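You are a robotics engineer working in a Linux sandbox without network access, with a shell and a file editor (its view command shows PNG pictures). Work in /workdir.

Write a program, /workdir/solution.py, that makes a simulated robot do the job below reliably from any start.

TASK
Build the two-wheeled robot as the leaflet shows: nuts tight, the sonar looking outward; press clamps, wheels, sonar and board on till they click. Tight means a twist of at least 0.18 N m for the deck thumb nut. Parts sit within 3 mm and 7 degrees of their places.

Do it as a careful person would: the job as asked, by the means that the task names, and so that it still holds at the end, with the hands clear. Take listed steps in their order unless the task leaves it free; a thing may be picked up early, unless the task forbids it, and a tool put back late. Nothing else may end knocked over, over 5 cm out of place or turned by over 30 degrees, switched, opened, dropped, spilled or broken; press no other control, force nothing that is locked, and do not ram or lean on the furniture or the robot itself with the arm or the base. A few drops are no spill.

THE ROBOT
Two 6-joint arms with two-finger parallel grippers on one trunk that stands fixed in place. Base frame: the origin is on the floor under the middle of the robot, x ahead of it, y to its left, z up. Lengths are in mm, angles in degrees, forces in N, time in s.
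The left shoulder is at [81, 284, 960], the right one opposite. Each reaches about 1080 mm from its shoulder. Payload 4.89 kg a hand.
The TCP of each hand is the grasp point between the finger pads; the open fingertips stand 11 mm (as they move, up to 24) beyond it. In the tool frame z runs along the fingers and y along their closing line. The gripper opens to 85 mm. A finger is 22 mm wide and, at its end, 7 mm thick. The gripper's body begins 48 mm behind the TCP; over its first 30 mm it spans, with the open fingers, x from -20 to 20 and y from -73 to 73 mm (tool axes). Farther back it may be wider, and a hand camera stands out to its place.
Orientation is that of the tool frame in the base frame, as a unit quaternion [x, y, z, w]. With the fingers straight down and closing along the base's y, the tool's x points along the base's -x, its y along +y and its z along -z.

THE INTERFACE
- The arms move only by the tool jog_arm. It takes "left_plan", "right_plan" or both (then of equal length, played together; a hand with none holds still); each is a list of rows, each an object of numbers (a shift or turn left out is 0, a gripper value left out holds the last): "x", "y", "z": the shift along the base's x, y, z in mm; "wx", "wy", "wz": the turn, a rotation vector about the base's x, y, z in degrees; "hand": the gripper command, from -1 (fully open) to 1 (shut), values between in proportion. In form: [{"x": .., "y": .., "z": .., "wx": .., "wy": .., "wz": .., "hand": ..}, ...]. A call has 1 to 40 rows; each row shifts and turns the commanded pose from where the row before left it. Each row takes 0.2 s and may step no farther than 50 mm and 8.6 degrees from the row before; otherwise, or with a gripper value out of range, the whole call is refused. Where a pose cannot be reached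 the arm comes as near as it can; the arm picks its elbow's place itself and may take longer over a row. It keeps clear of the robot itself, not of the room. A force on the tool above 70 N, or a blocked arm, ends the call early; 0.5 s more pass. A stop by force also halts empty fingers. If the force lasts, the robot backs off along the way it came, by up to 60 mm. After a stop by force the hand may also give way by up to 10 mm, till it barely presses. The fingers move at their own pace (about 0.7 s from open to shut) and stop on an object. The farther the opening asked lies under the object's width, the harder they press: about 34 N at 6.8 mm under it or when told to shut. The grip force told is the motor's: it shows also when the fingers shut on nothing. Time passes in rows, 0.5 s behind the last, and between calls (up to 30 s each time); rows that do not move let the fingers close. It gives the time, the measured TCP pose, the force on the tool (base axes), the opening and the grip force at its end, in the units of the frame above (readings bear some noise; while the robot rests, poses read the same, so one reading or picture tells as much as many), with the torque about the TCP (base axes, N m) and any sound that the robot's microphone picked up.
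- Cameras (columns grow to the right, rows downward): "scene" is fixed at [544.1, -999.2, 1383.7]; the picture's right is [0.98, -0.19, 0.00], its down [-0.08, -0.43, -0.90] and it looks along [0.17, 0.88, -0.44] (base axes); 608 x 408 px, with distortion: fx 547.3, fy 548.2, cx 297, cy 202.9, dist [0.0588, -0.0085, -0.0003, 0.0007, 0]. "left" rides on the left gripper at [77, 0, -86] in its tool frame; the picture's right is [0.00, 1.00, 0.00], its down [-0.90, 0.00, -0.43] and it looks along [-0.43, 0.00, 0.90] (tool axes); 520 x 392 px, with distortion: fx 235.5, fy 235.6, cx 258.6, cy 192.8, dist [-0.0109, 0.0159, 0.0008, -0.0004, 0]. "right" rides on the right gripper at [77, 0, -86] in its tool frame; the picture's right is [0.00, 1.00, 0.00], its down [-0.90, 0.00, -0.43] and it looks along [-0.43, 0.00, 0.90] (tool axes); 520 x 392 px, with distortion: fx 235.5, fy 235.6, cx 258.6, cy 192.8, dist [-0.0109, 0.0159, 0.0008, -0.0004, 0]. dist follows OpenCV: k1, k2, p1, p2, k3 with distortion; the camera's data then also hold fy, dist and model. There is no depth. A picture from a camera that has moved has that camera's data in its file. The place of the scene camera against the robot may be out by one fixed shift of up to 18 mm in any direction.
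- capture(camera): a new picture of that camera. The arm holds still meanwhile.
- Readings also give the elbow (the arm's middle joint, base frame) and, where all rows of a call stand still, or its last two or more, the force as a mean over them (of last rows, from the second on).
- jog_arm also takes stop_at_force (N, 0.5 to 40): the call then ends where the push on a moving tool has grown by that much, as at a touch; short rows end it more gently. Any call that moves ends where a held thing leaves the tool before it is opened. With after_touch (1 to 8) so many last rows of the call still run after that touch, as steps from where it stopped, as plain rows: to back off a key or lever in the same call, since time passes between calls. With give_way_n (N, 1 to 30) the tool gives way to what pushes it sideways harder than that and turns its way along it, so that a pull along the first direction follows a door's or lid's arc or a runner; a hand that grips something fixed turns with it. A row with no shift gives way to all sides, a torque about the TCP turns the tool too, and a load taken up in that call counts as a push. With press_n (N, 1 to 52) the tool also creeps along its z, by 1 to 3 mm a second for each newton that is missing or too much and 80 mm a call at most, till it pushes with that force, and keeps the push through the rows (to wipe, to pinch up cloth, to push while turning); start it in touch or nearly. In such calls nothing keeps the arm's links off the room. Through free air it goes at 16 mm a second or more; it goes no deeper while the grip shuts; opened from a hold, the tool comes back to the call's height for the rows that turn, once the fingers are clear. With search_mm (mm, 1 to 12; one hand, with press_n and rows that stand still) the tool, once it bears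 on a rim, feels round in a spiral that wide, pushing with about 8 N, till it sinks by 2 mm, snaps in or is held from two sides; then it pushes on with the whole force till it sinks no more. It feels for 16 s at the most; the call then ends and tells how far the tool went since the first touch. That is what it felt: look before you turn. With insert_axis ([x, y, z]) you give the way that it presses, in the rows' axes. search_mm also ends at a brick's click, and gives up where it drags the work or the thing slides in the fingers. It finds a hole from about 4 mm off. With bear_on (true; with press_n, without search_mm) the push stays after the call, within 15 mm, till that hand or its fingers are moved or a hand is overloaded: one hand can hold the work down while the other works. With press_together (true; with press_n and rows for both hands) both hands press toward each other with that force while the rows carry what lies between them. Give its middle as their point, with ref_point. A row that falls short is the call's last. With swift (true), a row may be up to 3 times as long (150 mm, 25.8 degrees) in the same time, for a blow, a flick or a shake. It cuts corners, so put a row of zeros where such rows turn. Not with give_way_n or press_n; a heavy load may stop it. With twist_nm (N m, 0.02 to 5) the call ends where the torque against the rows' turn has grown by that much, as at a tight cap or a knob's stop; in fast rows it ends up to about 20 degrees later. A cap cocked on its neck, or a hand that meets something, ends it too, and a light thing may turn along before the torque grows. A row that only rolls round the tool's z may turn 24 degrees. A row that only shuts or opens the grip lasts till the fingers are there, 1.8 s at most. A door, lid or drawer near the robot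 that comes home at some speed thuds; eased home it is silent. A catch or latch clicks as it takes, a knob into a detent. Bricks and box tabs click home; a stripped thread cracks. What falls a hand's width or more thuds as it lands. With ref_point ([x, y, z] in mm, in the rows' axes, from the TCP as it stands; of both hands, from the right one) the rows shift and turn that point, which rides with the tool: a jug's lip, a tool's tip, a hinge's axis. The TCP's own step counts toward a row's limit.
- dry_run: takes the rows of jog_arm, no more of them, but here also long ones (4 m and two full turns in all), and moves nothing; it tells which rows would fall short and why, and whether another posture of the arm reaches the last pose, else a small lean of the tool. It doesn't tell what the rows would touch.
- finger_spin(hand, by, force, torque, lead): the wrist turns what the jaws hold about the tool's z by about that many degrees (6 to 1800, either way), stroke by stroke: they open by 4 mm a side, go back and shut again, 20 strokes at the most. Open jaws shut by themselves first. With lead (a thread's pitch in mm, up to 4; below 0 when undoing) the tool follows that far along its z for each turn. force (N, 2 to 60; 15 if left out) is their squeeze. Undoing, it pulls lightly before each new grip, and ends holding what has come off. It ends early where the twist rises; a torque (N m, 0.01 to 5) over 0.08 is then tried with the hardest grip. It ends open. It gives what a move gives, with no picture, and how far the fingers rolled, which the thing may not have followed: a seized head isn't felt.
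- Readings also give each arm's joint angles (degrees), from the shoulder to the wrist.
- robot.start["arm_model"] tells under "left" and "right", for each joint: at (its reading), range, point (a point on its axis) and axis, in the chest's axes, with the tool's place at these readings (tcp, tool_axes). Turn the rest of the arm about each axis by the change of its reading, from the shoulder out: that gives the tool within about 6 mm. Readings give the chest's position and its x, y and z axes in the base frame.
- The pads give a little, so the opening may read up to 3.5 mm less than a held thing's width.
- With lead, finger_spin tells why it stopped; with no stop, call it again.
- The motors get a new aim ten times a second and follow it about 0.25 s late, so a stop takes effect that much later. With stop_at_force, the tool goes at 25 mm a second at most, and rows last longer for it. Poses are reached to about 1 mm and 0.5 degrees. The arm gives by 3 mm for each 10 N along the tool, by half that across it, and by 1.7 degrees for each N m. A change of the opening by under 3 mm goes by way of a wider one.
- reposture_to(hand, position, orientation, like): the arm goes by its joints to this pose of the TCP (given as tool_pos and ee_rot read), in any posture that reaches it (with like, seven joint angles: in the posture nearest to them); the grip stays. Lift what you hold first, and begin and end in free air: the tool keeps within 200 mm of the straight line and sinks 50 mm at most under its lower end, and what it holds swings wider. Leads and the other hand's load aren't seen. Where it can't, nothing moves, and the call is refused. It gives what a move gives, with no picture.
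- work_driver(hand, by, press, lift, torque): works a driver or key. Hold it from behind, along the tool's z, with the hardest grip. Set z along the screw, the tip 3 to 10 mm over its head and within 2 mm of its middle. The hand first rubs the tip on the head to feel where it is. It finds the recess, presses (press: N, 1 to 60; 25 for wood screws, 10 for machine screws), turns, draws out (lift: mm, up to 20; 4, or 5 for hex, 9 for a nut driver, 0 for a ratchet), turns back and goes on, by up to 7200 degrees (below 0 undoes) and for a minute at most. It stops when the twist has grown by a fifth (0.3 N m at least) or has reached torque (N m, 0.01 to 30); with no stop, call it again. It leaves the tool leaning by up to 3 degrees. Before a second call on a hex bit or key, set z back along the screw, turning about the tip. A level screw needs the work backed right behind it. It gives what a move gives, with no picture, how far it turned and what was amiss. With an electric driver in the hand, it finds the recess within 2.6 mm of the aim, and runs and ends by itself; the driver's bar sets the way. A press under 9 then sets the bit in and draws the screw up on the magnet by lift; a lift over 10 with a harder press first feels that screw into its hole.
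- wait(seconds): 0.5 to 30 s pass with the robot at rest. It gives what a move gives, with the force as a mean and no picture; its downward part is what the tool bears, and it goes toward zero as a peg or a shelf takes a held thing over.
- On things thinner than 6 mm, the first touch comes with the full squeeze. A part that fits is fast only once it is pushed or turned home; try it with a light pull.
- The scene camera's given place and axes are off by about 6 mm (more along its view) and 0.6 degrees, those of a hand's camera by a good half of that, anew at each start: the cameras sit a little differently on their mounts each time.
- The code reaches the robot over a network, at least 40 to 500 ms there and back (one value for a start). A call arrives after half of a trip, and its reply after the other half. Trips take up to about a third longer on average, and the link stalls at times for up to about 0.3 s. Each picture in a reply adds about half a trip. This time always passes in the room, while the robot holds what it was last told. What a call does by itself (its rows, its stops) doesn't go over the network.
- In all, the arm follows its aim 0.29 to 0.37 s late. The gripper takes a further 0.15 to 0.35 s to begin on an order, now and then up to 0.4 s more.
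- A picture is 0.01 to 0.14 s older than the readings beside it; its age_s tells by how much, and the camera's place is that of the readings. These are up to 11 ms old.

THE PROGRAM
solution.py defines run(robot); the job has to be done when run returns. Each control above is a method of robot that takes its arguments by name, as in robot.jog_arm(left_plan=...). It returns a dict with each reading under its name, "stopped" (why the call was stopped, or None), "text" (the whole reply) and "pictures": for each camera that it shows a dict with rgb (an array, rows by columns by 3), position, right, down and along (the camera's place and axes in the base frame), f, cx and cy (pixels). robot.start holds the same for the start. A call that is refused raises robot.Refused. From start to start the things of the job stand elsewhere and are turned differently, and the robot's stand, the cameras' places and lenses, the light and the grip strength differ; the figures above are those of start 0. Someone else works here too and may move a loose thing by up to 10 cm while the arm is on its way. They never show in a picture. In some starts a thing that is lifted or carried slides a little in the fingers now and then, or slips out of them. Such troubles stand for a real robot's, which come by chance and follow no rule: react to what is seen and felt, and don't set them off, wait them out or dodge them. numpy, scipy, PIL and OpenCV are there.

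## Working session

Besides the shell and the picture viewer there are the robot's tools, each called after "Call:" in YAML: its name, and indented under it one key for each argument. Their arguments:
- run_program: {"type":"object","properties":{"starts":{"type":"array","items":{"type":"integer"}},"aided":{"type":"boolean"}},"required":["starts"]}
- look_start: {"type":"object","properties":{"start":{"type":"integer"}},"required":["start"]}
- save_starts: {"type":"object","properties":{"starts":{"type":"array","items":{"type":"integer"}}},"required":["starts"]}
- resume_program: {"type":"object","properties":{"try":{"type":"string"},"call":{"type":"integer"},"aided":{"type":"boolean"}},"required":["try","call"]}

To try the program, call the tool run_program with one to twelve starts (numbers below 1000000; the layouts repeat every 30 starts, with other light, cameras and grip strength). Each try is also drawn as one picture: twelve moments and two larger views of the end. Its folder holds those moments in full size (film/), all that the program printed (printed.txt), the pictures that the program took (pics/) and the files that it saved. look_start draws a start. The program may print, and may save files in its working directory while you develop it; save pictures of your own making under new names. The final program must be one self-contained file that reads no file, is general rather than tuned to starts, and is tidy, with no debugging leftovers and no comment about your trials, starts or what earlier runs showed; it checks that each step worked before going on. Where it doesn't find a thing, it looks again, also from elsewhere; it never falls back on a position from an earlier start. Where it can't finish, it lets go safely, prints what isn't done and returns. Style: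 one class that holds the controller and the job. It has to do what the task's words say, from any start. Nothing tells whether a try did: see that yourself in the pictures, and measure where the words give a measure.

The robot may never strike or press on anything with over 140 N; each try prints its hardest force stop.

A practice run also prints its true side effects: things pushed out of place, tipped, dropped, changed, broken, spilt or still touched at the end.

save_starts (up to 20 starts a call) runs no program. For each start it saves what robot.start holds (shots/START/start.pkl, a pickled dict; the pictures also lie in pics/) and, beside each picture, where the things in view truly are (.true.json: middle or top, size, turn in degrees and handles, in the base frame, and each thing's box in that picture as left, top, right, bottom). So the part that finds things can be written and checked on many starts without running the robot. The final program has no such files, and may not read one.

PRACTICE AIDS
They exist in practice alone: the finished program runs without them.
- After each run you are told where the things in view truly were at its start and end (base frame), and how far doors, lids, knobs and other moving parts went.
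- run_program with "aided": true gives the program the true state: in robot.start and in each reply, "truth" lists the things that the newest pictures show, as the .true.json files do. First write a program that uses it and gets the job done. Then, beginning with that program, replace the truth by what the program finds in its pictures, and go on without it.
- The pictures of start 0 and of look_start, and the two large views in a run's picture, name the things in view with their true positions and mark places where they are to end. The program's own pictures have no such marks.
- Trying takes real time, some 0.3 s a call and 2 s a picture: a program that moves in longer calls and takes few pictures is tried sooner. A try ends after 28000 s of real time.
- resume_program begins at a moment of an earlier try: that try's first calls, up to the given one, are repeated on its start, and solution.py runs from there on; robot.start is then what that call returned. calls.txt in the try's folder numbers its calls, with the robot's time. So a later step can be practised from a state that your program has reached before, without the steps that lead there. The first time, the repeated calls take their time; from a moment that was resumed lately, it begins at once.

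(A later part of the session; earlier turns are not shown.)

Call:
run_program:
  starts: [2002,2005,2008,2016,2020,2023,2028]

```text
start 2002: the program ran to its end; ended at 1489 s after 575 calls; force stops 0; side effects: none; picture: runs/042_start2002/film.png
truly, at the start (base frame, mm): robot chassis middle [865.0, -58.0, 770.0], turned 104.0 degrees; drive motor middle [775.0, 148.0, 754.0], turned -90.0 degrees; deck pillar middle [717.0, -91.0, 756.0], turned 20.0 degrees; drive motor middle [775.0, -208.0, 754.0], turned -88.0 degrees; deck pillar middle [954.0, -222.0, 760.0], turned 42.0 degrees; battery pack middle [684.0, 213.0, 750.0], turned -45.0 degrees; top deck middle [947.0, 303.0, 757.0], turned -63.0 degrees; motor clamp middle [947.0, 118.0, 758.0], turned 93.0 degrees; motor clamp middle [749.0, -282.0, 758.0], turned -80.0 degrees; drive wheel middle [775.0, 265.0, 770.0], turned 70.0 degrees; drive wheel middle [775.0, -325.0, 770.0], turned 69.0 degrees; deck thumb nut middle [787.0, 57.0, 747.0], turned -143.0 degrees; deck thumb nut middle [846.0, -216.0, 751.0], turned -89.0 degrees; control board middle [967.0, -341.0, 752.0], turned 160.0 degrees; sonar head middle [689.0, -14.0, 747.0], turned -134.0 degrees; second robot tray middle [840.0, -255.0, 747.0], turned -90.0 degrees
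truly, at the end (base frame, mm): robot chassis middle [730.0, -29.0, 770.0], turned -89.0 degrees; drive motor middle [730.0, 3.0, 766.0], turned 89.0 degrees; deck pillar middle [795.0, -28.0, 768.0], turned 27.0 degrees; battery pack middle [766.0, -28.0, 762.0], turned -89.0 degrees; top deck middle [745.0, -28.0, 790.0], turned -89.0 degrees; motor clamp middle [730.0, -3.0, 767.0], turned 90.0 degrees; drive wheel middle [729.0, 29.0, 766.0], turned 178.0 degrees; drive wheel middle [731.0, -87.0, 766.0], turned 179.0 degrees; deck thumb nut middle [794.0, -28.0, 796.0], turned -30.0 degrees; control board middle [745.0, -28.0, 800.0], turned 91.0 degrees; sonar head middle [658.0, -30.0, 770.0], turned -89.0 degrees
A nut withstood 0.25 N m.
A nut withstood 0.25 N m.

start 2005: the program ran to its end; ended at 1725 s after 680 calls; force stops 0; side effects: none; picture: runs/042_start2005/film.png
truly, at the start (base frame, mm): robot chassis middle [834.0, -58.0, 770.0], turned -72.0 degrees; drive motor middle [725.0, 148.0, 754.0], turned -91.0 degrees; deck pillar middle [696.0, 19.0, 756.0], turned -72.0 degrees; drive motor middle [728.0, -215.0, 754.0], turned -87.0 degrees; deck pillar middle [625.0, -213.0, 756.0], turned -177.0 degrees; battery pack middle [650.0, -6.0, 750.0], turned 104.0 degrees; top deck middle [920.0, 293.0, 756.0], turned 116.0 degrees; motor clamp middle [655.0, 328.0, 754.0], turned 61.0 degrees; motor clamp middle [629.0, -277.0, 754.0], turned 152.0 degrees; drive wheel middle [725.0, 265.0, 770.0], turned 70.0 degrees; drive wheel middle [730.0, -332.0, 770.0], turned 70.0 degrees; deck thumb nut middle [771.0, 120.0, 751.0], turned 29.0 degrees; deck thumb nut middle [830.0, -293.0, 751.0], turned -83.0 degrees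; control board middle [694.0, -105.0, 749.0], turned 89.0 degrees; sonar head middle [662.0, -382.0, 749.0], turned -47.0 degrees; second robot tray middle [794.0, -261.0, 747.0], turned -89.0 degrees
truly, at the end (base frame, mm): robot chassis middle [682.0, -30.0, 770.0], turned -90.0 degrees; drive motor middle [683.0, 2.0, 766.0], turned 90.0 degrees; deck pillar middle [746.0, -29.0, 768.0], turned -76.0 degrees; drive motor middle [682.0, -62.0, 766.0], turned 93.0 degrees; battery pack middle [718.0, -30.0, 762.0], turned 90.0 degrees; top deck middle [697.0, -30.0, 790.0], turned 90.0 degrees; motor clamp middle [682.0, -4.0, 767.0], turned -90.0 degrees; drive wheel middle [683.0, 28.0, 766.0], turned 162.0 degrees; drive wheel middle [682.0, -88.0, 766.0], turned 170.0 degrees; deck thumb nut middle [646.0, -30.0, 796.0], turned -64.0 degrees; deck thumb nut middle [746.0, -30.0, 796.0], turned -58.0 degrees; control board middle [697.0, -30.0, 800.0], turned 90.0 degrees; sonar head middle [610.0, -30.0, 770.0], turned -90.0 degrees; second robot tray middle [794.0, -261.0, 747.0], turned -89.0 degrees
A nut withstood 0.25 N m.
A nut withstood 0.21 N m.

start 2008: the program ran to its end; ended at 1596 s after 627 calls; force stops 0; side effects: none; picture: runs/042_start2008/film.png
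truly, at the start (base frame, mm): robot chassis middle [741.0, -40.0, 770.0], turned -90.0 degrees; drive motor middle [630.0, 91.0, 754.0], turned -94.0 degrees; deck pillar middle [557.0, -144.0, 756.0], turned 7.0 degrees; drive motor middle [617.0, -273.0, 754.0], turned -75.0 degrees; deck pillar middle [647.0, -147.0, 756.0], turned 5.0 degrees; battery pack middle [535.0, 216.0, 750.0], turned -105.0 degrees; top deck middle [772.0, 204.0, 758.0], turned -178.0 degrees; motor clamp middle [567.0, 138.0, 756.0], turned 118.0 degrees; motor clamp middle [764.0, -151.0, 754.0], turned 127.0 degrees; drive wheel middle [629.0, 208.0, 770.0], turned 71.0 degrees; drive wheel middle [641.0, -387.0, 770.0], turned 81.0 degrees; deck thumb nut middle [586.0, 83.0, 751.0], turned 130.0 degrees; deck thumb nut middle [912.0, -354.0, 747.0], turned 82.0 degrees; control board middle [629.0, -505.0, 749.0], turned -129.0 degrees; sonar head middle [557.0, -405.0, 747.0], turned -11.0 degrees; second robot tray middle [690.0, -305.0, 747.0], turned -78.0 degrees
truly, at the end (base frame, mm): robot chassis middle [662.0, -73.0, 770.0], turned -89.0 degrees; deck pillar middle [725.0, -72.0, 768.0], turned 0.0 degrees; drive motor middle [662.0, -105.0, 766.0], turned 93.0 degrees; deck pillar middle [625.0, -73.0, 768.0], turned -25.0 degrees; battery pack middle [696.0, -72.0, 762.0], turned -89.0 degrees; top deck middle [676.0, -73.0, 790.0], turned -89.0 degrees; motor clamp middle [661.0, -47.0, 767.0], turned 91.0 degrees; motor clamp middle [662.0, -99.0, 767.0], turned -89.0 degrees; drive wheel middle [660.0, -15.0, 766.0], turned 22.0 degrees; drive wheel middle [662.0, -131.0, 766.0], turned 6.0 degrees; deck thumb nut middle [626.0, -74.0, 796.0], turned 85.0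 degrees; deck thumb nut middle [726.0, -73.0, 796.0], turned 74.0 degrees; control board middle [676.0, -73.0, 800.0], turned -89.0 degrees; sonar head middle [589.0, -74.0, 771.0], turned -89.0 degrees; second robot tray middle [690.0, -305.0, 747.0], turned -78.0 degrees; first robot tray middle [694.0, 138.0, 747.0], turned -90.0 degrees
A nut withstood 0.25 N m.
A nut withstood 0.25 N m.

start 2016: the program ran to its end; ended at 1987 s after 702 calls; force stops 0; side effects: rig chart tipped; rig chart was pushed out of place; picture: runs/042_start2016/film.png
truly, at the start (base frame, mm): robot chassis middle [664.0, -83.0, 770.0], turned 90.0 degrees; drive motor middle [625.0, 98.0, 754.0], turned -93.0 degrees; deck pillar middle [697.0, 186.0, 760.0], turned -112.0 degrees; drive motor middle [625.0, -258.0, 754.0], turned -88.0 degrees; deck pillar middle [541.0, -432.0, 756.0], turned 82.0 degrees; battery pack middle [675.0, 117.0, 754.0], turned 85.0 degrees; top deck middle [720.0, 293.0, 753.0], turned 6.0 degrees; motor clamp middle [810.0, -142.0, 754.0], turned -105.0 degrees; motor clamp middle [547.0, -73.0, 754.0], turned -4.0 degrees; drive wheel middle [625.0, 215.0, 770.0], turned 71.0 degrees; drive wheel middle [625.0, -375.0, 770.0], turned 69.0 degrees; deck thumb nut middle [529.0, 64.0, 747.0], turned -144.0 degrees; deck thumb nut middle [632.0, -480.0, 747.0], turned -172.0 degrees; control board middle [814.0, -321.0, 753.0], turned 12.0 degrees; sonar head middle [568.0, -242.0, 755.0], turned -120.0 degrees; second robot tray middle [690.0, -305.0, 747.0], turned -90.0 degrees
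truly, at the end (base frame, mm): robot chassis middle [665.0, -76.0, 770.0], turned -89.0 degrees; deck pillar middle [729.0, -75.0, 768.0], turned -112.0 degrees; drive motor middle [666.0, -108.0, 766.0], turned 53.0 degrees; deck pillar middle [629.0, -76.0, 768.0], turned 90.0 degrees; battery pack middle [701.0, -75.0, 762.0], turned 91.0 degrees; top deck middle [679.0, -76.0, 790.0], turned 90.0 degrees; motor clamp middle [665.0, -102.0, 767.0], turned -89.0 degrees; motor clamp middle [665.0, -50.0, 767.0], turned 90.0 degrees; drive wheel middle [664.0, -18.0, 766.0], turned 6.0 degrees; drive wheel middle [666.0, -134.0, 766.0], turned 177.0 degrees; deck thumb nut middle [629.0, -76.0, 796.0], turned -168.0 degrees; deck thumb nut middle [729.0, -75.0, 796.0], turned -141.0 degrees; control board middle [679.0, -76.0, 800.0], turned 90.0 degrees; sonar head middle [593.0, -77.0, 770.0], turned -89.0 degrees; second robot tray middle [691.0, -305.0, 747.0], turned -90.0 degrees; first robot tray middle [690.0, 145.0, 747.0], turned -90.0 degrees
Setback: the left arm was stopped: stopped in row 7 (left hand): the arm was blocked (forearm on something outside); the commanded pose is now the measured one.
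A nut withstood 0.21 N m.
A nut withstood 0.21 N m.

start 2020: the program ran to its end; ended at 1741 s after 755 calls; force stops 0; side effects: none; picture: runs/042_start2020/film.png
truly, at the start (base frame, mm): robot chassis middle [879.0, 18.0, 770.0], turned 90.0 degrees; drive motor middle [775.0, 198.0, 754.0], turned -91.0 degrees; deck pillar middle [828.0, 443.0, 756.0], turned -33.0 degrees; drive motor middle [786.0, -155.0, 754.0], turned -88.0 degrees; deck pillar middle [688.0, -259.0, 756.0], turned 44.0 degrees; battery pack middle [785.0, 382.0, 750.0], turned -13.0 degrees; top deck middle [929.0, 303.0, 758.0], turned -15.0 degrees; motor clamp middle [703.0, 128.0, 754.0], turned 10.0 degrees; motor clamp middle [885.0, -337.0, 754.0], turned -122.0 degrees; drive wheel middle [775.0, 315.0, 770.0], turned 70.0 degrees; drive wheel middle [785.0, -271.0, 770.0], turned 69.0 degrees; deck thumb nut middle [692.0, 360.0, 747.0], turned 106.0 degrees; deck thumb nut middle [734.0, -46.0, 747.0], turned 76.0 degrees; control board middle [712.0, 52.0, 749.0], turned 153.0 degrees; sonar head middle [827.0, -398.0, 747.0], turned 37.0 degrees; second robot tray middle [851.0, -202.0, 747.0], turned -91.0 degrees
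truly, at the end (base frame, mm): robot chassis middle [727.0, 9.0, 770.0], turned -90.0 degrees; drive motor middle [727.0, 41.0, 766.0], turned 90.0 degrees; deck pillar middle [791.0, 10.0, 768.0], turned -31.0 degrees; drive motor middle [727.0, -24.0, 766.0], turned 91.0 degrees; deck pillar middle [691.0, 9.0, 768.0], turned 44.0 degrees; battery pack middle [762.0, 9.0, 762.0], turned -90.0 degrees; top deck middle [741.0, 9.0, 790.0], turned -90.0 degrees; motor clamp middle [726.0, 35.0, 767.0], turned -90.0 degrees; motor clamp middle [727.0, -17.0, 767.0], turned -89.0 degrees; drive wheel middle [727.0, 67.0, 766.0], turned 179.0 degrees; drive wheel middle [727.0, -50.0, 766.0], turned 43.0 degrees; deck thumb nut middle [791.0, 9.0, 796.0], turned 67.0 degrees; deck thumb nut middle [691.0, 9.0, 796.0], turned 68.0 degrees; control board middle [741.0, 9.0, 800.0], turned 90.0 degrees; sonar head middle [654.0, 8.0, 770.0], turned -90.0 degrees
Setback: the wheel slipped out of the fingers.
A nut withstood 0.25 N m.
A nut withstood 0.25 N m.

start 2023: the program ran to its end; ended at 1818 s after 704 calls; force stops 0; side effects: none; picture: runs/042_start2023/film.png
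truly, at the start (base frame, mm): robot chassis middle [812.0, -133.0, 770.0], turned -93.0 degrees; drive motor middle [725.0, 48.0, 754.0], turned -91.0 degrees; deck pillar middle [686.0, -44.0, 756.0], turned -32.0 degrees; drive motor middle [725.0, -308.0, 754.0], turned -88.0 degrees; deck pillar middle [765.0, -454.0, 760.0], turned -179.0 degrees; battery pack middle [876.0, 131.0, 754.0], turned 7.0 degrees; top deck middle [634.0, 190.0, 751.0], turned -13.0 degrees; motor clamp middle [779.0, 1.0, 758.0], turned 83.0 degrees; motor clamp middle [683.0, -310.0, 758.0], turned -16.0 degrees; drive wheel middle [725.0, 165.0, 770.0], turned 70.0 degrees; drive wheel middle [725.0, -425.0, 770.0], turned 69.0 degrees; deck thumb nut middle [775.0, -50.0, 747.0], turned 85.0 degrees; deck thumb nut middle [632.0, -206.0, 747.0], turned 62.0 degrees; control board middle [907.0, -441.0, 753.0], turned -169.0 degrees; sonar head middle [887.0, -226.0, 747.0], turned 179.0 degrees; first robot tray middle [790.0, 95.0, 747.0], turned -90.0 degrees
truly, at the end (base frame, mm): robot chassis middle [681.0, -137.0, 770.0], turned -90.0 degrees; drive motor middle [681.0, -104.0, 766.0], turned 82.0 degrees; deck pillar middle [745.0, -138.0, 768.0], turned -34.0 degrees; drive motor middle [681.0, -169.0, 766.0], turned 89.0 degrees; deck pillar middle [645.0, -136.0, 768.0], turned -172.0 degrees; battery pack middle [716.0, -137.0, 762.0], turned 90.0 degrees; top deck middle [696.0, -136.0, 790.0], turned -90.0 degrees; motor clamp middle [681.0, -163.0, 767.0], turned 89.0 degrees; drive wheel middle [681.0, -78.0, 766.0], turned 71.0 degrees; drive wheel middle [680.0, -195.0, 766.0], turned 95.0 degrees; deck thumb nut middle [745.0, -137.0, 796.0], turned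 17.0 degrees; deck thumb nut middle [645.0, -137.0, 796.0], turned 73.0 degrees; control board middle [696.0, -136.0, 800.0], turned -90.0 degrees; sonar head middle [609.0, -136.0, 771.0], turned -90.0 degrees; second robot tray middle [790.0, -356.0, 747.0], turned -90.0 degrees
A nut withstood 0.25 N m.
A nut withstood 0.25 N m.
Setback: the right arm fell short.

start 2028: the program ran to its end; ended at 1818 s after 715 calls; force stops 0; side effects: none; picture: runs/042_start2028/film.png
truly, at the start (base frame, mm): robot chassis middle [800.0, -79.0, 770.0], turned -96.0 degrees; drive motor middle [675.0, 98.0, 754.0], turned -90.0 degrees; deck pillar middle [778.0, 105.0, 760.0], turned -141.0 degrees; drive motor middle [693.0, -258.0, 754.0], turned -87.0 degrees; deck pillar middle [578.0, -59.0, 756.0], turned 128.0 degrees; battery pack middle [645.0, -25.0, 750.0], turned 127.0 degrees; top deck middle [841.0, 248.0, 757.0], turned 162.0 degrees; motor clamp middle [762.0, 11.0, 754.0], turned 101.0 degrees; motor clamp middle [645.0, -88.0, 754.0], turned -100.0 degrees; drive wheel middle [675.0, 215.0, 770.0], turned 70.0 degrees; drive wheel middle [694.0, -374.0, 770.0], turned 69.0 degrees; deck thumb nut middle [734.0, 151.0, 751.0], turned -11.0 degrees; deck thumb nut middle [770.0, -441.0, 747.0], turned -76.0 degrees; control board middle [763.0, -235.0, 755.0], turned 178.0 degrees; sonar head middle [591.0, -386.0, 747.0], turned -113.0 degrees; second robot tray middle [758.0, -303.0, 747.0], turned -89.0 degrees
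truly, at the end (base frame, mm): robot chassis middle [689.0, -80.0, 770.0], turned -91.0 degrees; drive motor middle [689.0, -47.0, 766.0], turned 89.0 degrees; deck pillar middle [752.0, -81.0, 768.0], turned -118.0 degrees; drive motor middle [688.0, -112.0, 766.0], turned 90.0 degrees; deck pillar middle [652.0, -79.0, 768.0], turned 101.0 degrees; battery pack middle [723.0, -81.0, 762.0], turned 89.0 degrees; top deck middle [702.0, -80.0, 790.0], turned 88.0 degrees; motor clamp middle [689.0, -54.0, 767.0], turned 89.0 degrees; motor clamp middle [688.0, -106.0, 767.0], turned -92.0 degrees; drive wheel middle [689.0, -21.0, 766.0], turned 148.0 degrees; drive wheel middle [687.0, -138.0, 766.0], turned -1.0 degrees; deck thumb nut middle [653.0, -80.0, 796.0], turned -52.0 degrees; deck thumb nut middle [753.0, -81.0, 796.0], turned 9.0 degrees; control board middle [702.0, -80.0, 800.0], turned 88.0 degrees; sonar head middle [617.0, -79.0, 770.0], turned -91.0 degrees; second robot tray middle [758.0, -303.0, 747.0], turned -89.0 degrees
Setback: the battery slipped out of the fingers.
Setback: the battery is not to be seen.
A nut withstood 0.25 N m.
A nut withstood 0.25 N m.
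```

```bash
cd /workdir; cat runs/042_start2016/printed.txt; grep -n -i "blocked" runs/042_start2016/calls.txt | head; head -c 1500 runs/042_start2016/calls.txt; ls runs/042_start2016 runs/042_start2016/film; cat runs/042_start2023/printed.txt
```

```text
Setback: the left arm was stopped: stopped in row 7 (left hand): the arm was blocked (forearm on something outside); the commanded pose is now the measured one.
A nut withstood 0.21 N m.
A nut withstood 0.21 N m.
1 3.1 s jog_arm
2 5.9 s jog_arm
3 6.3 s capture
4 9.6 s jog_arm
5 10.1 s capture
6 14.3 s jog_arm
7 15.9 s jog_arm
8 20.0 s jog_arm
9 20.4 s capture
10 23.5 s jog_arm
11 25.3 s jog_arm
12 25.7 s capture
13 31.2 s jog_arm
14 32.9 s jog_arm
15 35.8 s jog_arm
16 37.4 s jog_arm
17 39.1 s jog_arm
18 39.5 s capture
19 42.1 s jog_arm
20 42.6 s capture
21 45.3 s jog_arm
22 47.0 s jog_arm
23 47.5 s capture
24 50.7 s jog_arm
25 52.3 s jog_arm
26 54.0 s jog_arm
27 54.4 s capture
28 57.0 s jog_arm
29 58.7 s jog_arm
30 59.1 s capture
31 62.0 s jog_arm
32 63.7 s jog_arm
33 64.1 s capture
34 68.1 s jog_arm
35 71.4 s jog_arm
36 73.1 s jog_arm
37 73.5 s capture
38 76.3 s jog_arm
39 76.7 s capture
40 79.5 s jog_arm
41 81.2 s jog_arm
42 81.6 s capture
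43 84.9 s jog_arm
44 86.5 s jog_arm
45 86.9 s capture
46 89.8 s jog_arm
47 91.4 s jog_arm
48 91.9 s capture
49 94.7 s jog_arm
50 96.4 s jog_arm
51 96.8 s capture
52 104.2 s jog_arm
53 108.6 s jog_arm
54 110.2 s jog_arm
55 110.7 s capture
56 113.5 s jog_arm
57 113.8 s capture
58 117.0 s jog_arm
59 122.2 s jog_arm
60 122.7 s capture
61 125.7 s jog_arm
62 127.3 s jog_arm
63 127.8 s capture
64 132.1 s jog_arm
65 133.8 s jog_arm
66 135.5 s jog_arm
67 139.5 s jog_arm
68 141.2 s jog_arm
69 141.7 s capture
70 144.7 s jog_arm
71 146.3 s jog_arm
72 147.9 s jog_arm
73 148.4 s capture
74 154.0 s jog_arm
75 155.6 s jog_arm
76 158.5 s jog_arm
77 158.9 s capture
78 161.5 s jog_arm
79 163.1 s jog_arm
80 164.7 s jog_arm
81 165.1 s capture
82 167.8 s jog_arm
83 168runs/042_start2016:
calls.txt
film
film.png
pics
printed.txt
solution.py

runs/042_start2016/film:
00_0s.png
01_51s.png
02_104s.png
03_172s.png
04_302s.png
05_471s.png
06_660s.png
07_861s.png
08_1067s.png
09_1347s.png
10_1691s.png
11_1987s.png
A nut withstood 0.25 N m.
A nut withstood 0.25 N m.
Setback: the right arm fell short.
```

View /workdir/runs/042_start2016/film.png

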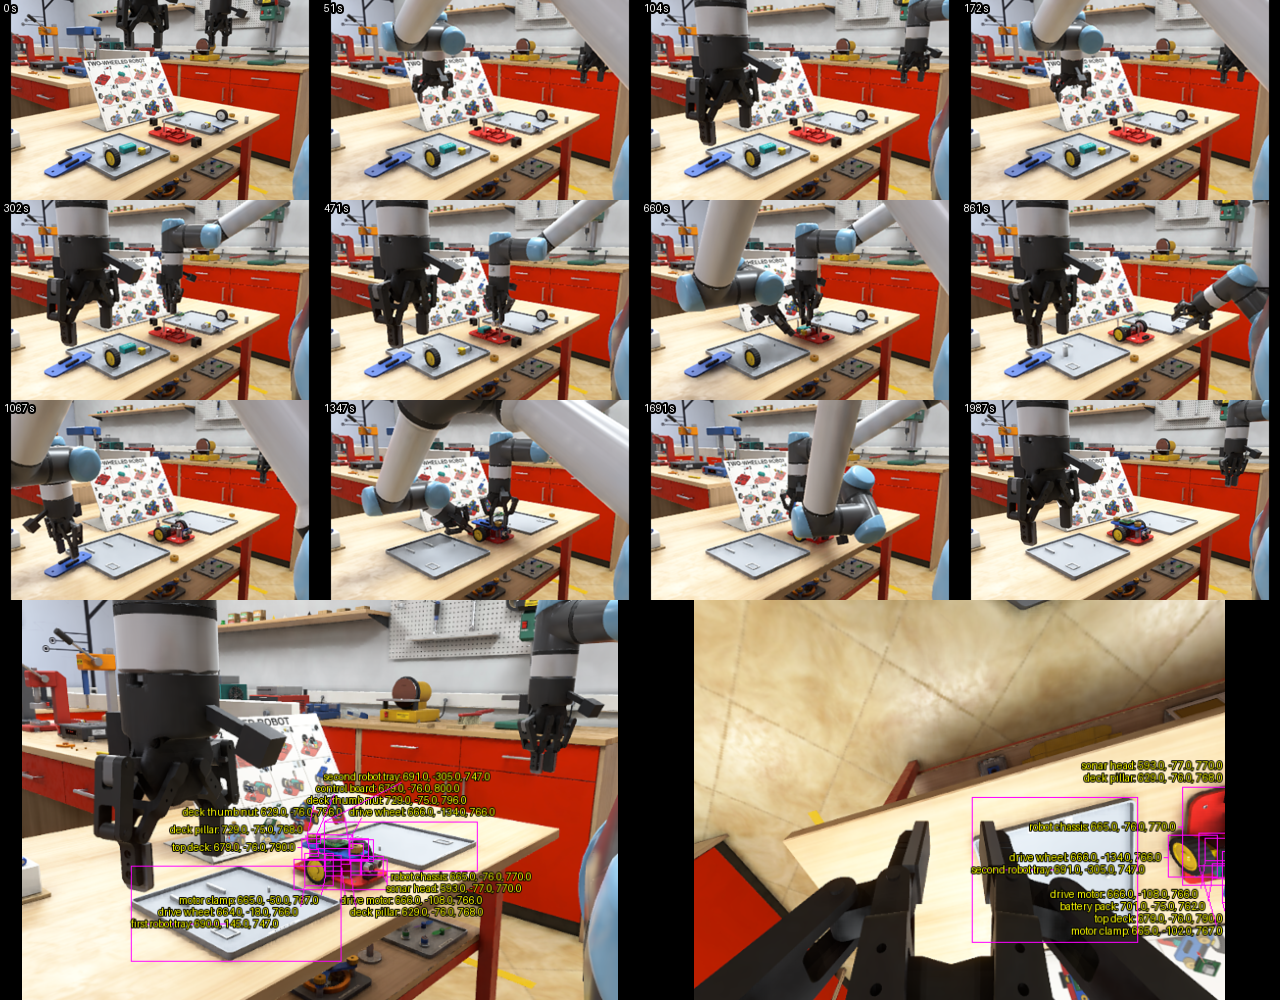

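```bash
cd /workdir; wc -l src/*; cat src/c_plan.py; cat dev/mk.sh
```

```text
  331 src/a_geo.py
  371 src/b_vis.py
  169 src/c_plan.py
  717 src/d_job.py
 1588 total


# ---------------------------------------------------------------- reach and clearance

def arm_layout(hand, place, along):
    """For places of the TCP and directions of the fingers: the axis of the wrist's middle joint,
    the end of the forearm, and how far that is from the shoulder."""
    shoulder = np.array([60, 420 * SIDES[hand], 220])
    wrist = place - 242 * along - shoulder
    radius = np.maximum(np.hypot(wrist[..., 0], wrist[..., 1]), 135)
    bearing = np.arctan2(wrist[..., 1], wrist[..., 0]) + SIDES[hand] * np.arcsin(134 / radius)
    normal = np.stack([-np.sin(bearing), np.cos(bearing), 0 * bearing], -1)
    axis = unit(np.cross(along, normal))
    forearm = wrist - 100 * axis + 134 * SIDES[hand] * normal
    return axis, shoulder + forearm, np.linalg.norm(forearm, axis=-1)


def roll_of(hand, T):
    """The angle of the wrist's last joint."""
    axis = arm_layout(hand, T[..., :3, 3], T[..., :3, 2])[0]
    return np.degrees(np.arctan2((axis * T[..., :3, 1]).sum(-1) * -1, (axis * T[..., :3, 0]).sum(-1) * -1))


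def tool_at(hand, place, along, roll):
    x = moved(turn(along, -roll), -arm_layout(hand, place, along)[0])
    return pose(place, np.c_[x, np.cross(along, x), along])


def effort(hand, T):
    """How awkward tool poses are for an arm; infinite where it does not reach them."""
    stretch, roll = arm_layout(hand, T[..., :3, 3], T[..., :3, 2])[2], abs(roll_of(hand, T))
    lean = np.degrees(np.arccos(np.clip(-T[..., 2, 2], -1, 1)))
    reached = (stretch > 240) & (stretch < 803) & (roll < 160) & (lean < 53) & (T[..., 1, 3] * SIDES[hand] > -280)
    return np.where(reached, lean / 20 + np.maximum(stretch - 770, 0) / 40 + stretch / 1000 + (roll / 200) ** 2, np.inf)


def apart(shape, T, things, enough):
    """The least distance from a model to the things, or what is enough if it is more."""
    least, back = enough, inverse(T)
    if things:
        distances = outside_by(shape, moved(back, np.array([middle_of(thing) for thing in things])))
        for thing, far in zip(things, distances):
            if least > 0 and far < thing.shape.radius + least:
                least = min(least, outside_by(shape, moved(back @ thing.T, thing.shape.probes)).min(),
                            outside_by(thing.shape, moved(inverse(thing.T) @ T, shape.probes)).min())
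    return least


def gap(shape, T, things, enough):
    """The same, with the table as one of the things."""
    return apart(shape, T, things, min(enough, lowest(shape, T)))


def arm_gap(hand, T, things):
    """The least distance from the wrist's joints to the table and the things."""
    axis, forearm, _ = arm_layout(hand, T[:3, 3], T[:3, 2])
    joints = np.array([forearm, T[:3, 3] - 242 * T[:3, 2] - 100 * axis])
    return min([joints[:, 2].min()] + [outside_by(thing.shape, moved(inverse(thing.T), joints)).min() for thing in things]) - 65


def best_stance(hand, tools, efforts, width, things, spares, bound=np.inf):
    """The cheapest of the tool poses at which the fingers can close on a width, and open by one of the spares."""
    best = None
    for i in np.argsort(efforts):
        T = tools[i]
        if efforts[i] >= bound:
            break
        if gap(hand_model(round(width + 3.5), True), T, things, 2) < 1.1 or arm_gap(hand, T, things) < 10:
            continue
        for rank, spare in enumerate(spares):
            fingers = hand_model(round(width + spare), True)
            cost = efforts[i] + 0.5 * rank + 0.6 * (4 - gap(fingers, shift(z=3) @ T, things, 4))
            if cost < bound and gap(fingers, T, things, 2) >= 1.1:
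                best, bound = Record(T=T, like=i, opening=width + spare, cost=cost), cost
    return best


def goal_at(T, hands=HANDS, reserved=()):
    """A pose for a thing, with the hands that may bring it there and the room that they must leave free."""
    return Record(T=T, hands=hands, reserved=reserved)


def plan_move(thing, goal, others):
    """The best hand and grip to take a thing from where it is to a goal, or None. Grips that have failed on it cost more."""
    kind, options, best, bound = thing.kind, [], None, np.inf
    at_start, at_goal = [thing, *others], [body(kind.shape, goal.T), *goal.reserved, *others]
    for hand in goal.hands:
        picks, puts = thing.T @ kind.tools, goal.T @ kind.tools
        for grip, *stances in zip(kind.grips, picks, effort(hand, picks), puts, effort(hand, puts)):
            cost = grip.cost + thing.failures.count((hand, grip.rank))
            options.append((cost + stances[1].min() + stances[3].min(), cost, hand, grip, *stances))
    for least, cost, hand, grip, picks, pick_efforts, puts, put_efforts in sorted(options, key=lambda option: option[0]):
        if least >= bound:
            break
        pick = best_stance(hand, picks, pick_efforts, grip.width, at_start, (16, 11, 7), bound - least + pick_efforts.min())
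        put = pick and best_stance(hand, puts, put_efforts, grip.width, at_goal, (10, 6), bound - cost - pick.cost)
        if put:
            bound = cost + pick.cost + put.cost
            best = Record(hand=hand, grip=grip, pick=pick, put=put, cost=bound)
    return best


def can_be_gripped(thing, others):
    return plan_move(thing, goal_at(thing.T), others) is not None


def leaning(bearing, lean):
    """The direction of fingers that lean from the vertical and point toward a bearing."""
    return moved(turn(EZ, bearing) @ turn(EY, -lean), -EZ)


def watching_poses(view, thing, eye, blockers):
    """Tool poses from which the view's hand sees a thing well, and from another side than an eye does; the best first."""
    point, hand, rated = middle_of(thing), view.hand, []
    probes = moved(thing.T, thing.shape.probes[::1 + len(thing.shape.probes) // 25])
    for bearing, far, height, lean, roll in itertools.product(range(0, 181, 30), (65, 100, 135), (15, 50), (20, 45), range(-140, 141, 70)):
        bearing *= -SIDES[hand]
        T = tool_at(hand, point - far * leaning(bearing, 90) + height * EZ, leaning(bearing, lean), roll)
        if np.isfinite(effort(hand, T)):
            trial = view_from(view, T)
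            ray = point - trial.camera[:3, 3]
            spread = np.linalg.norm(np.cross(unit(ray), unit(point - eye)))
            rated.append((in_sight(trial, probes, blockers).mean() * spread / np.linalg.norm(ray), T))
    return [T for merit, T in sorted(rated, key=lambda pair: -pair[0]) if merit > 0.001]


def pressing_poses(hand, points):
    """Tool poses at which an edge of the shut fingertips rests on one of the points, the wrist on its own side; the handiest first."""
    fingers, tools = hand_model(0, False), []
    for point, bearing, lean, roll in itertools.product(points, range(0, 181, 15), (10, 20, 30, 40, 50), turns(EZ, 4)):
        T = turn(EZ, -SIDES[hand] * bearing) @ turn(EY, 180 - lean) @ roll
        corners = moved(T, fingers.corners)
        tools.append(pose(point - corners[corners[:, 2] < corners[:, 2].min() + 0.1].mean(0)) @ T)
    efforts = effort(hand, np.array(tools))
    return [tools[i] for i in np.argsort(efforts) if np.isfinite(efforts[i])]


def backed_off(T):
    return shift(z=10) @ T @ shift(z=-25)


def free_spots(thing, middle, others):
    """Places on the table or in a tray with room all round for a thing, the handiest first."""
    room = model([(prism(circle(thing.shape.radius + 16), TRAY_FLOOR + 1.5, 60), None)], step=6)
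    places = [middle + (x, y, 0) for x in range(-160, 201, 20) for y in range(-440, 441, 20)]
    places.sort(key=lambda place: np.linalg.norm(place - middle_of(thing)) + 1.2 * np.linalg.norm(place - (660, middle[1], 0)))
    taken = []
    for place in places:
        if (place[0] - thing.shape.radius > middle[0] - 190 and all(np.linalg.norm(place - other) > 35 for other in taken)
                and gap(room, pose(place), others, 1) > 0):
            taken.append(place)
            in_tray = any(outside_by(other.shape, moved(inverse(other.T), place[None] + EZ))[0] < 0 for other in others)
            yield pose(place + EZ * TRAY_FLOOR * in_tray)


def plan_stopover(thing, goal, spots, others):
    """A pose at a free spot, and the move there, from which a thing can go on to its goal, if it has one; or None."""
    def options(rest):
        for spot, yaw in itertools.product(spots, turns(EZ, 8)):
            T = spot @ yaw @ shift(*-moved(rest, thing.shape.middle)[:2]) @ rest
            plan = plan_move(thing, goal_at(T), others)
            onward = plan and (plan_move(Record(**{**vars(thing), 'T': T}), goal, others) if goal else plan)
            if onward:
                yield plan.cost + onward.cost, T, plan

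    for rest in thing.kind.rests:
        found = list(itertools.islice(options(rest), 6))
        if found:
            return min(found, key=lambda option: option[0])[1:]
#!/bin/bash
# mk.sh [STOP|final]
cd /workdir
if [ "$1" = final ]; then cat src/[a-d]_*.py > solution.py; else (cat src/[a-d]_*.py dev/hook.py; echo "STOP = '$1'") > solution.py; fi
python -c "import ast;ast.parse(open('solution.py').read())"; wc -l solution.py
```

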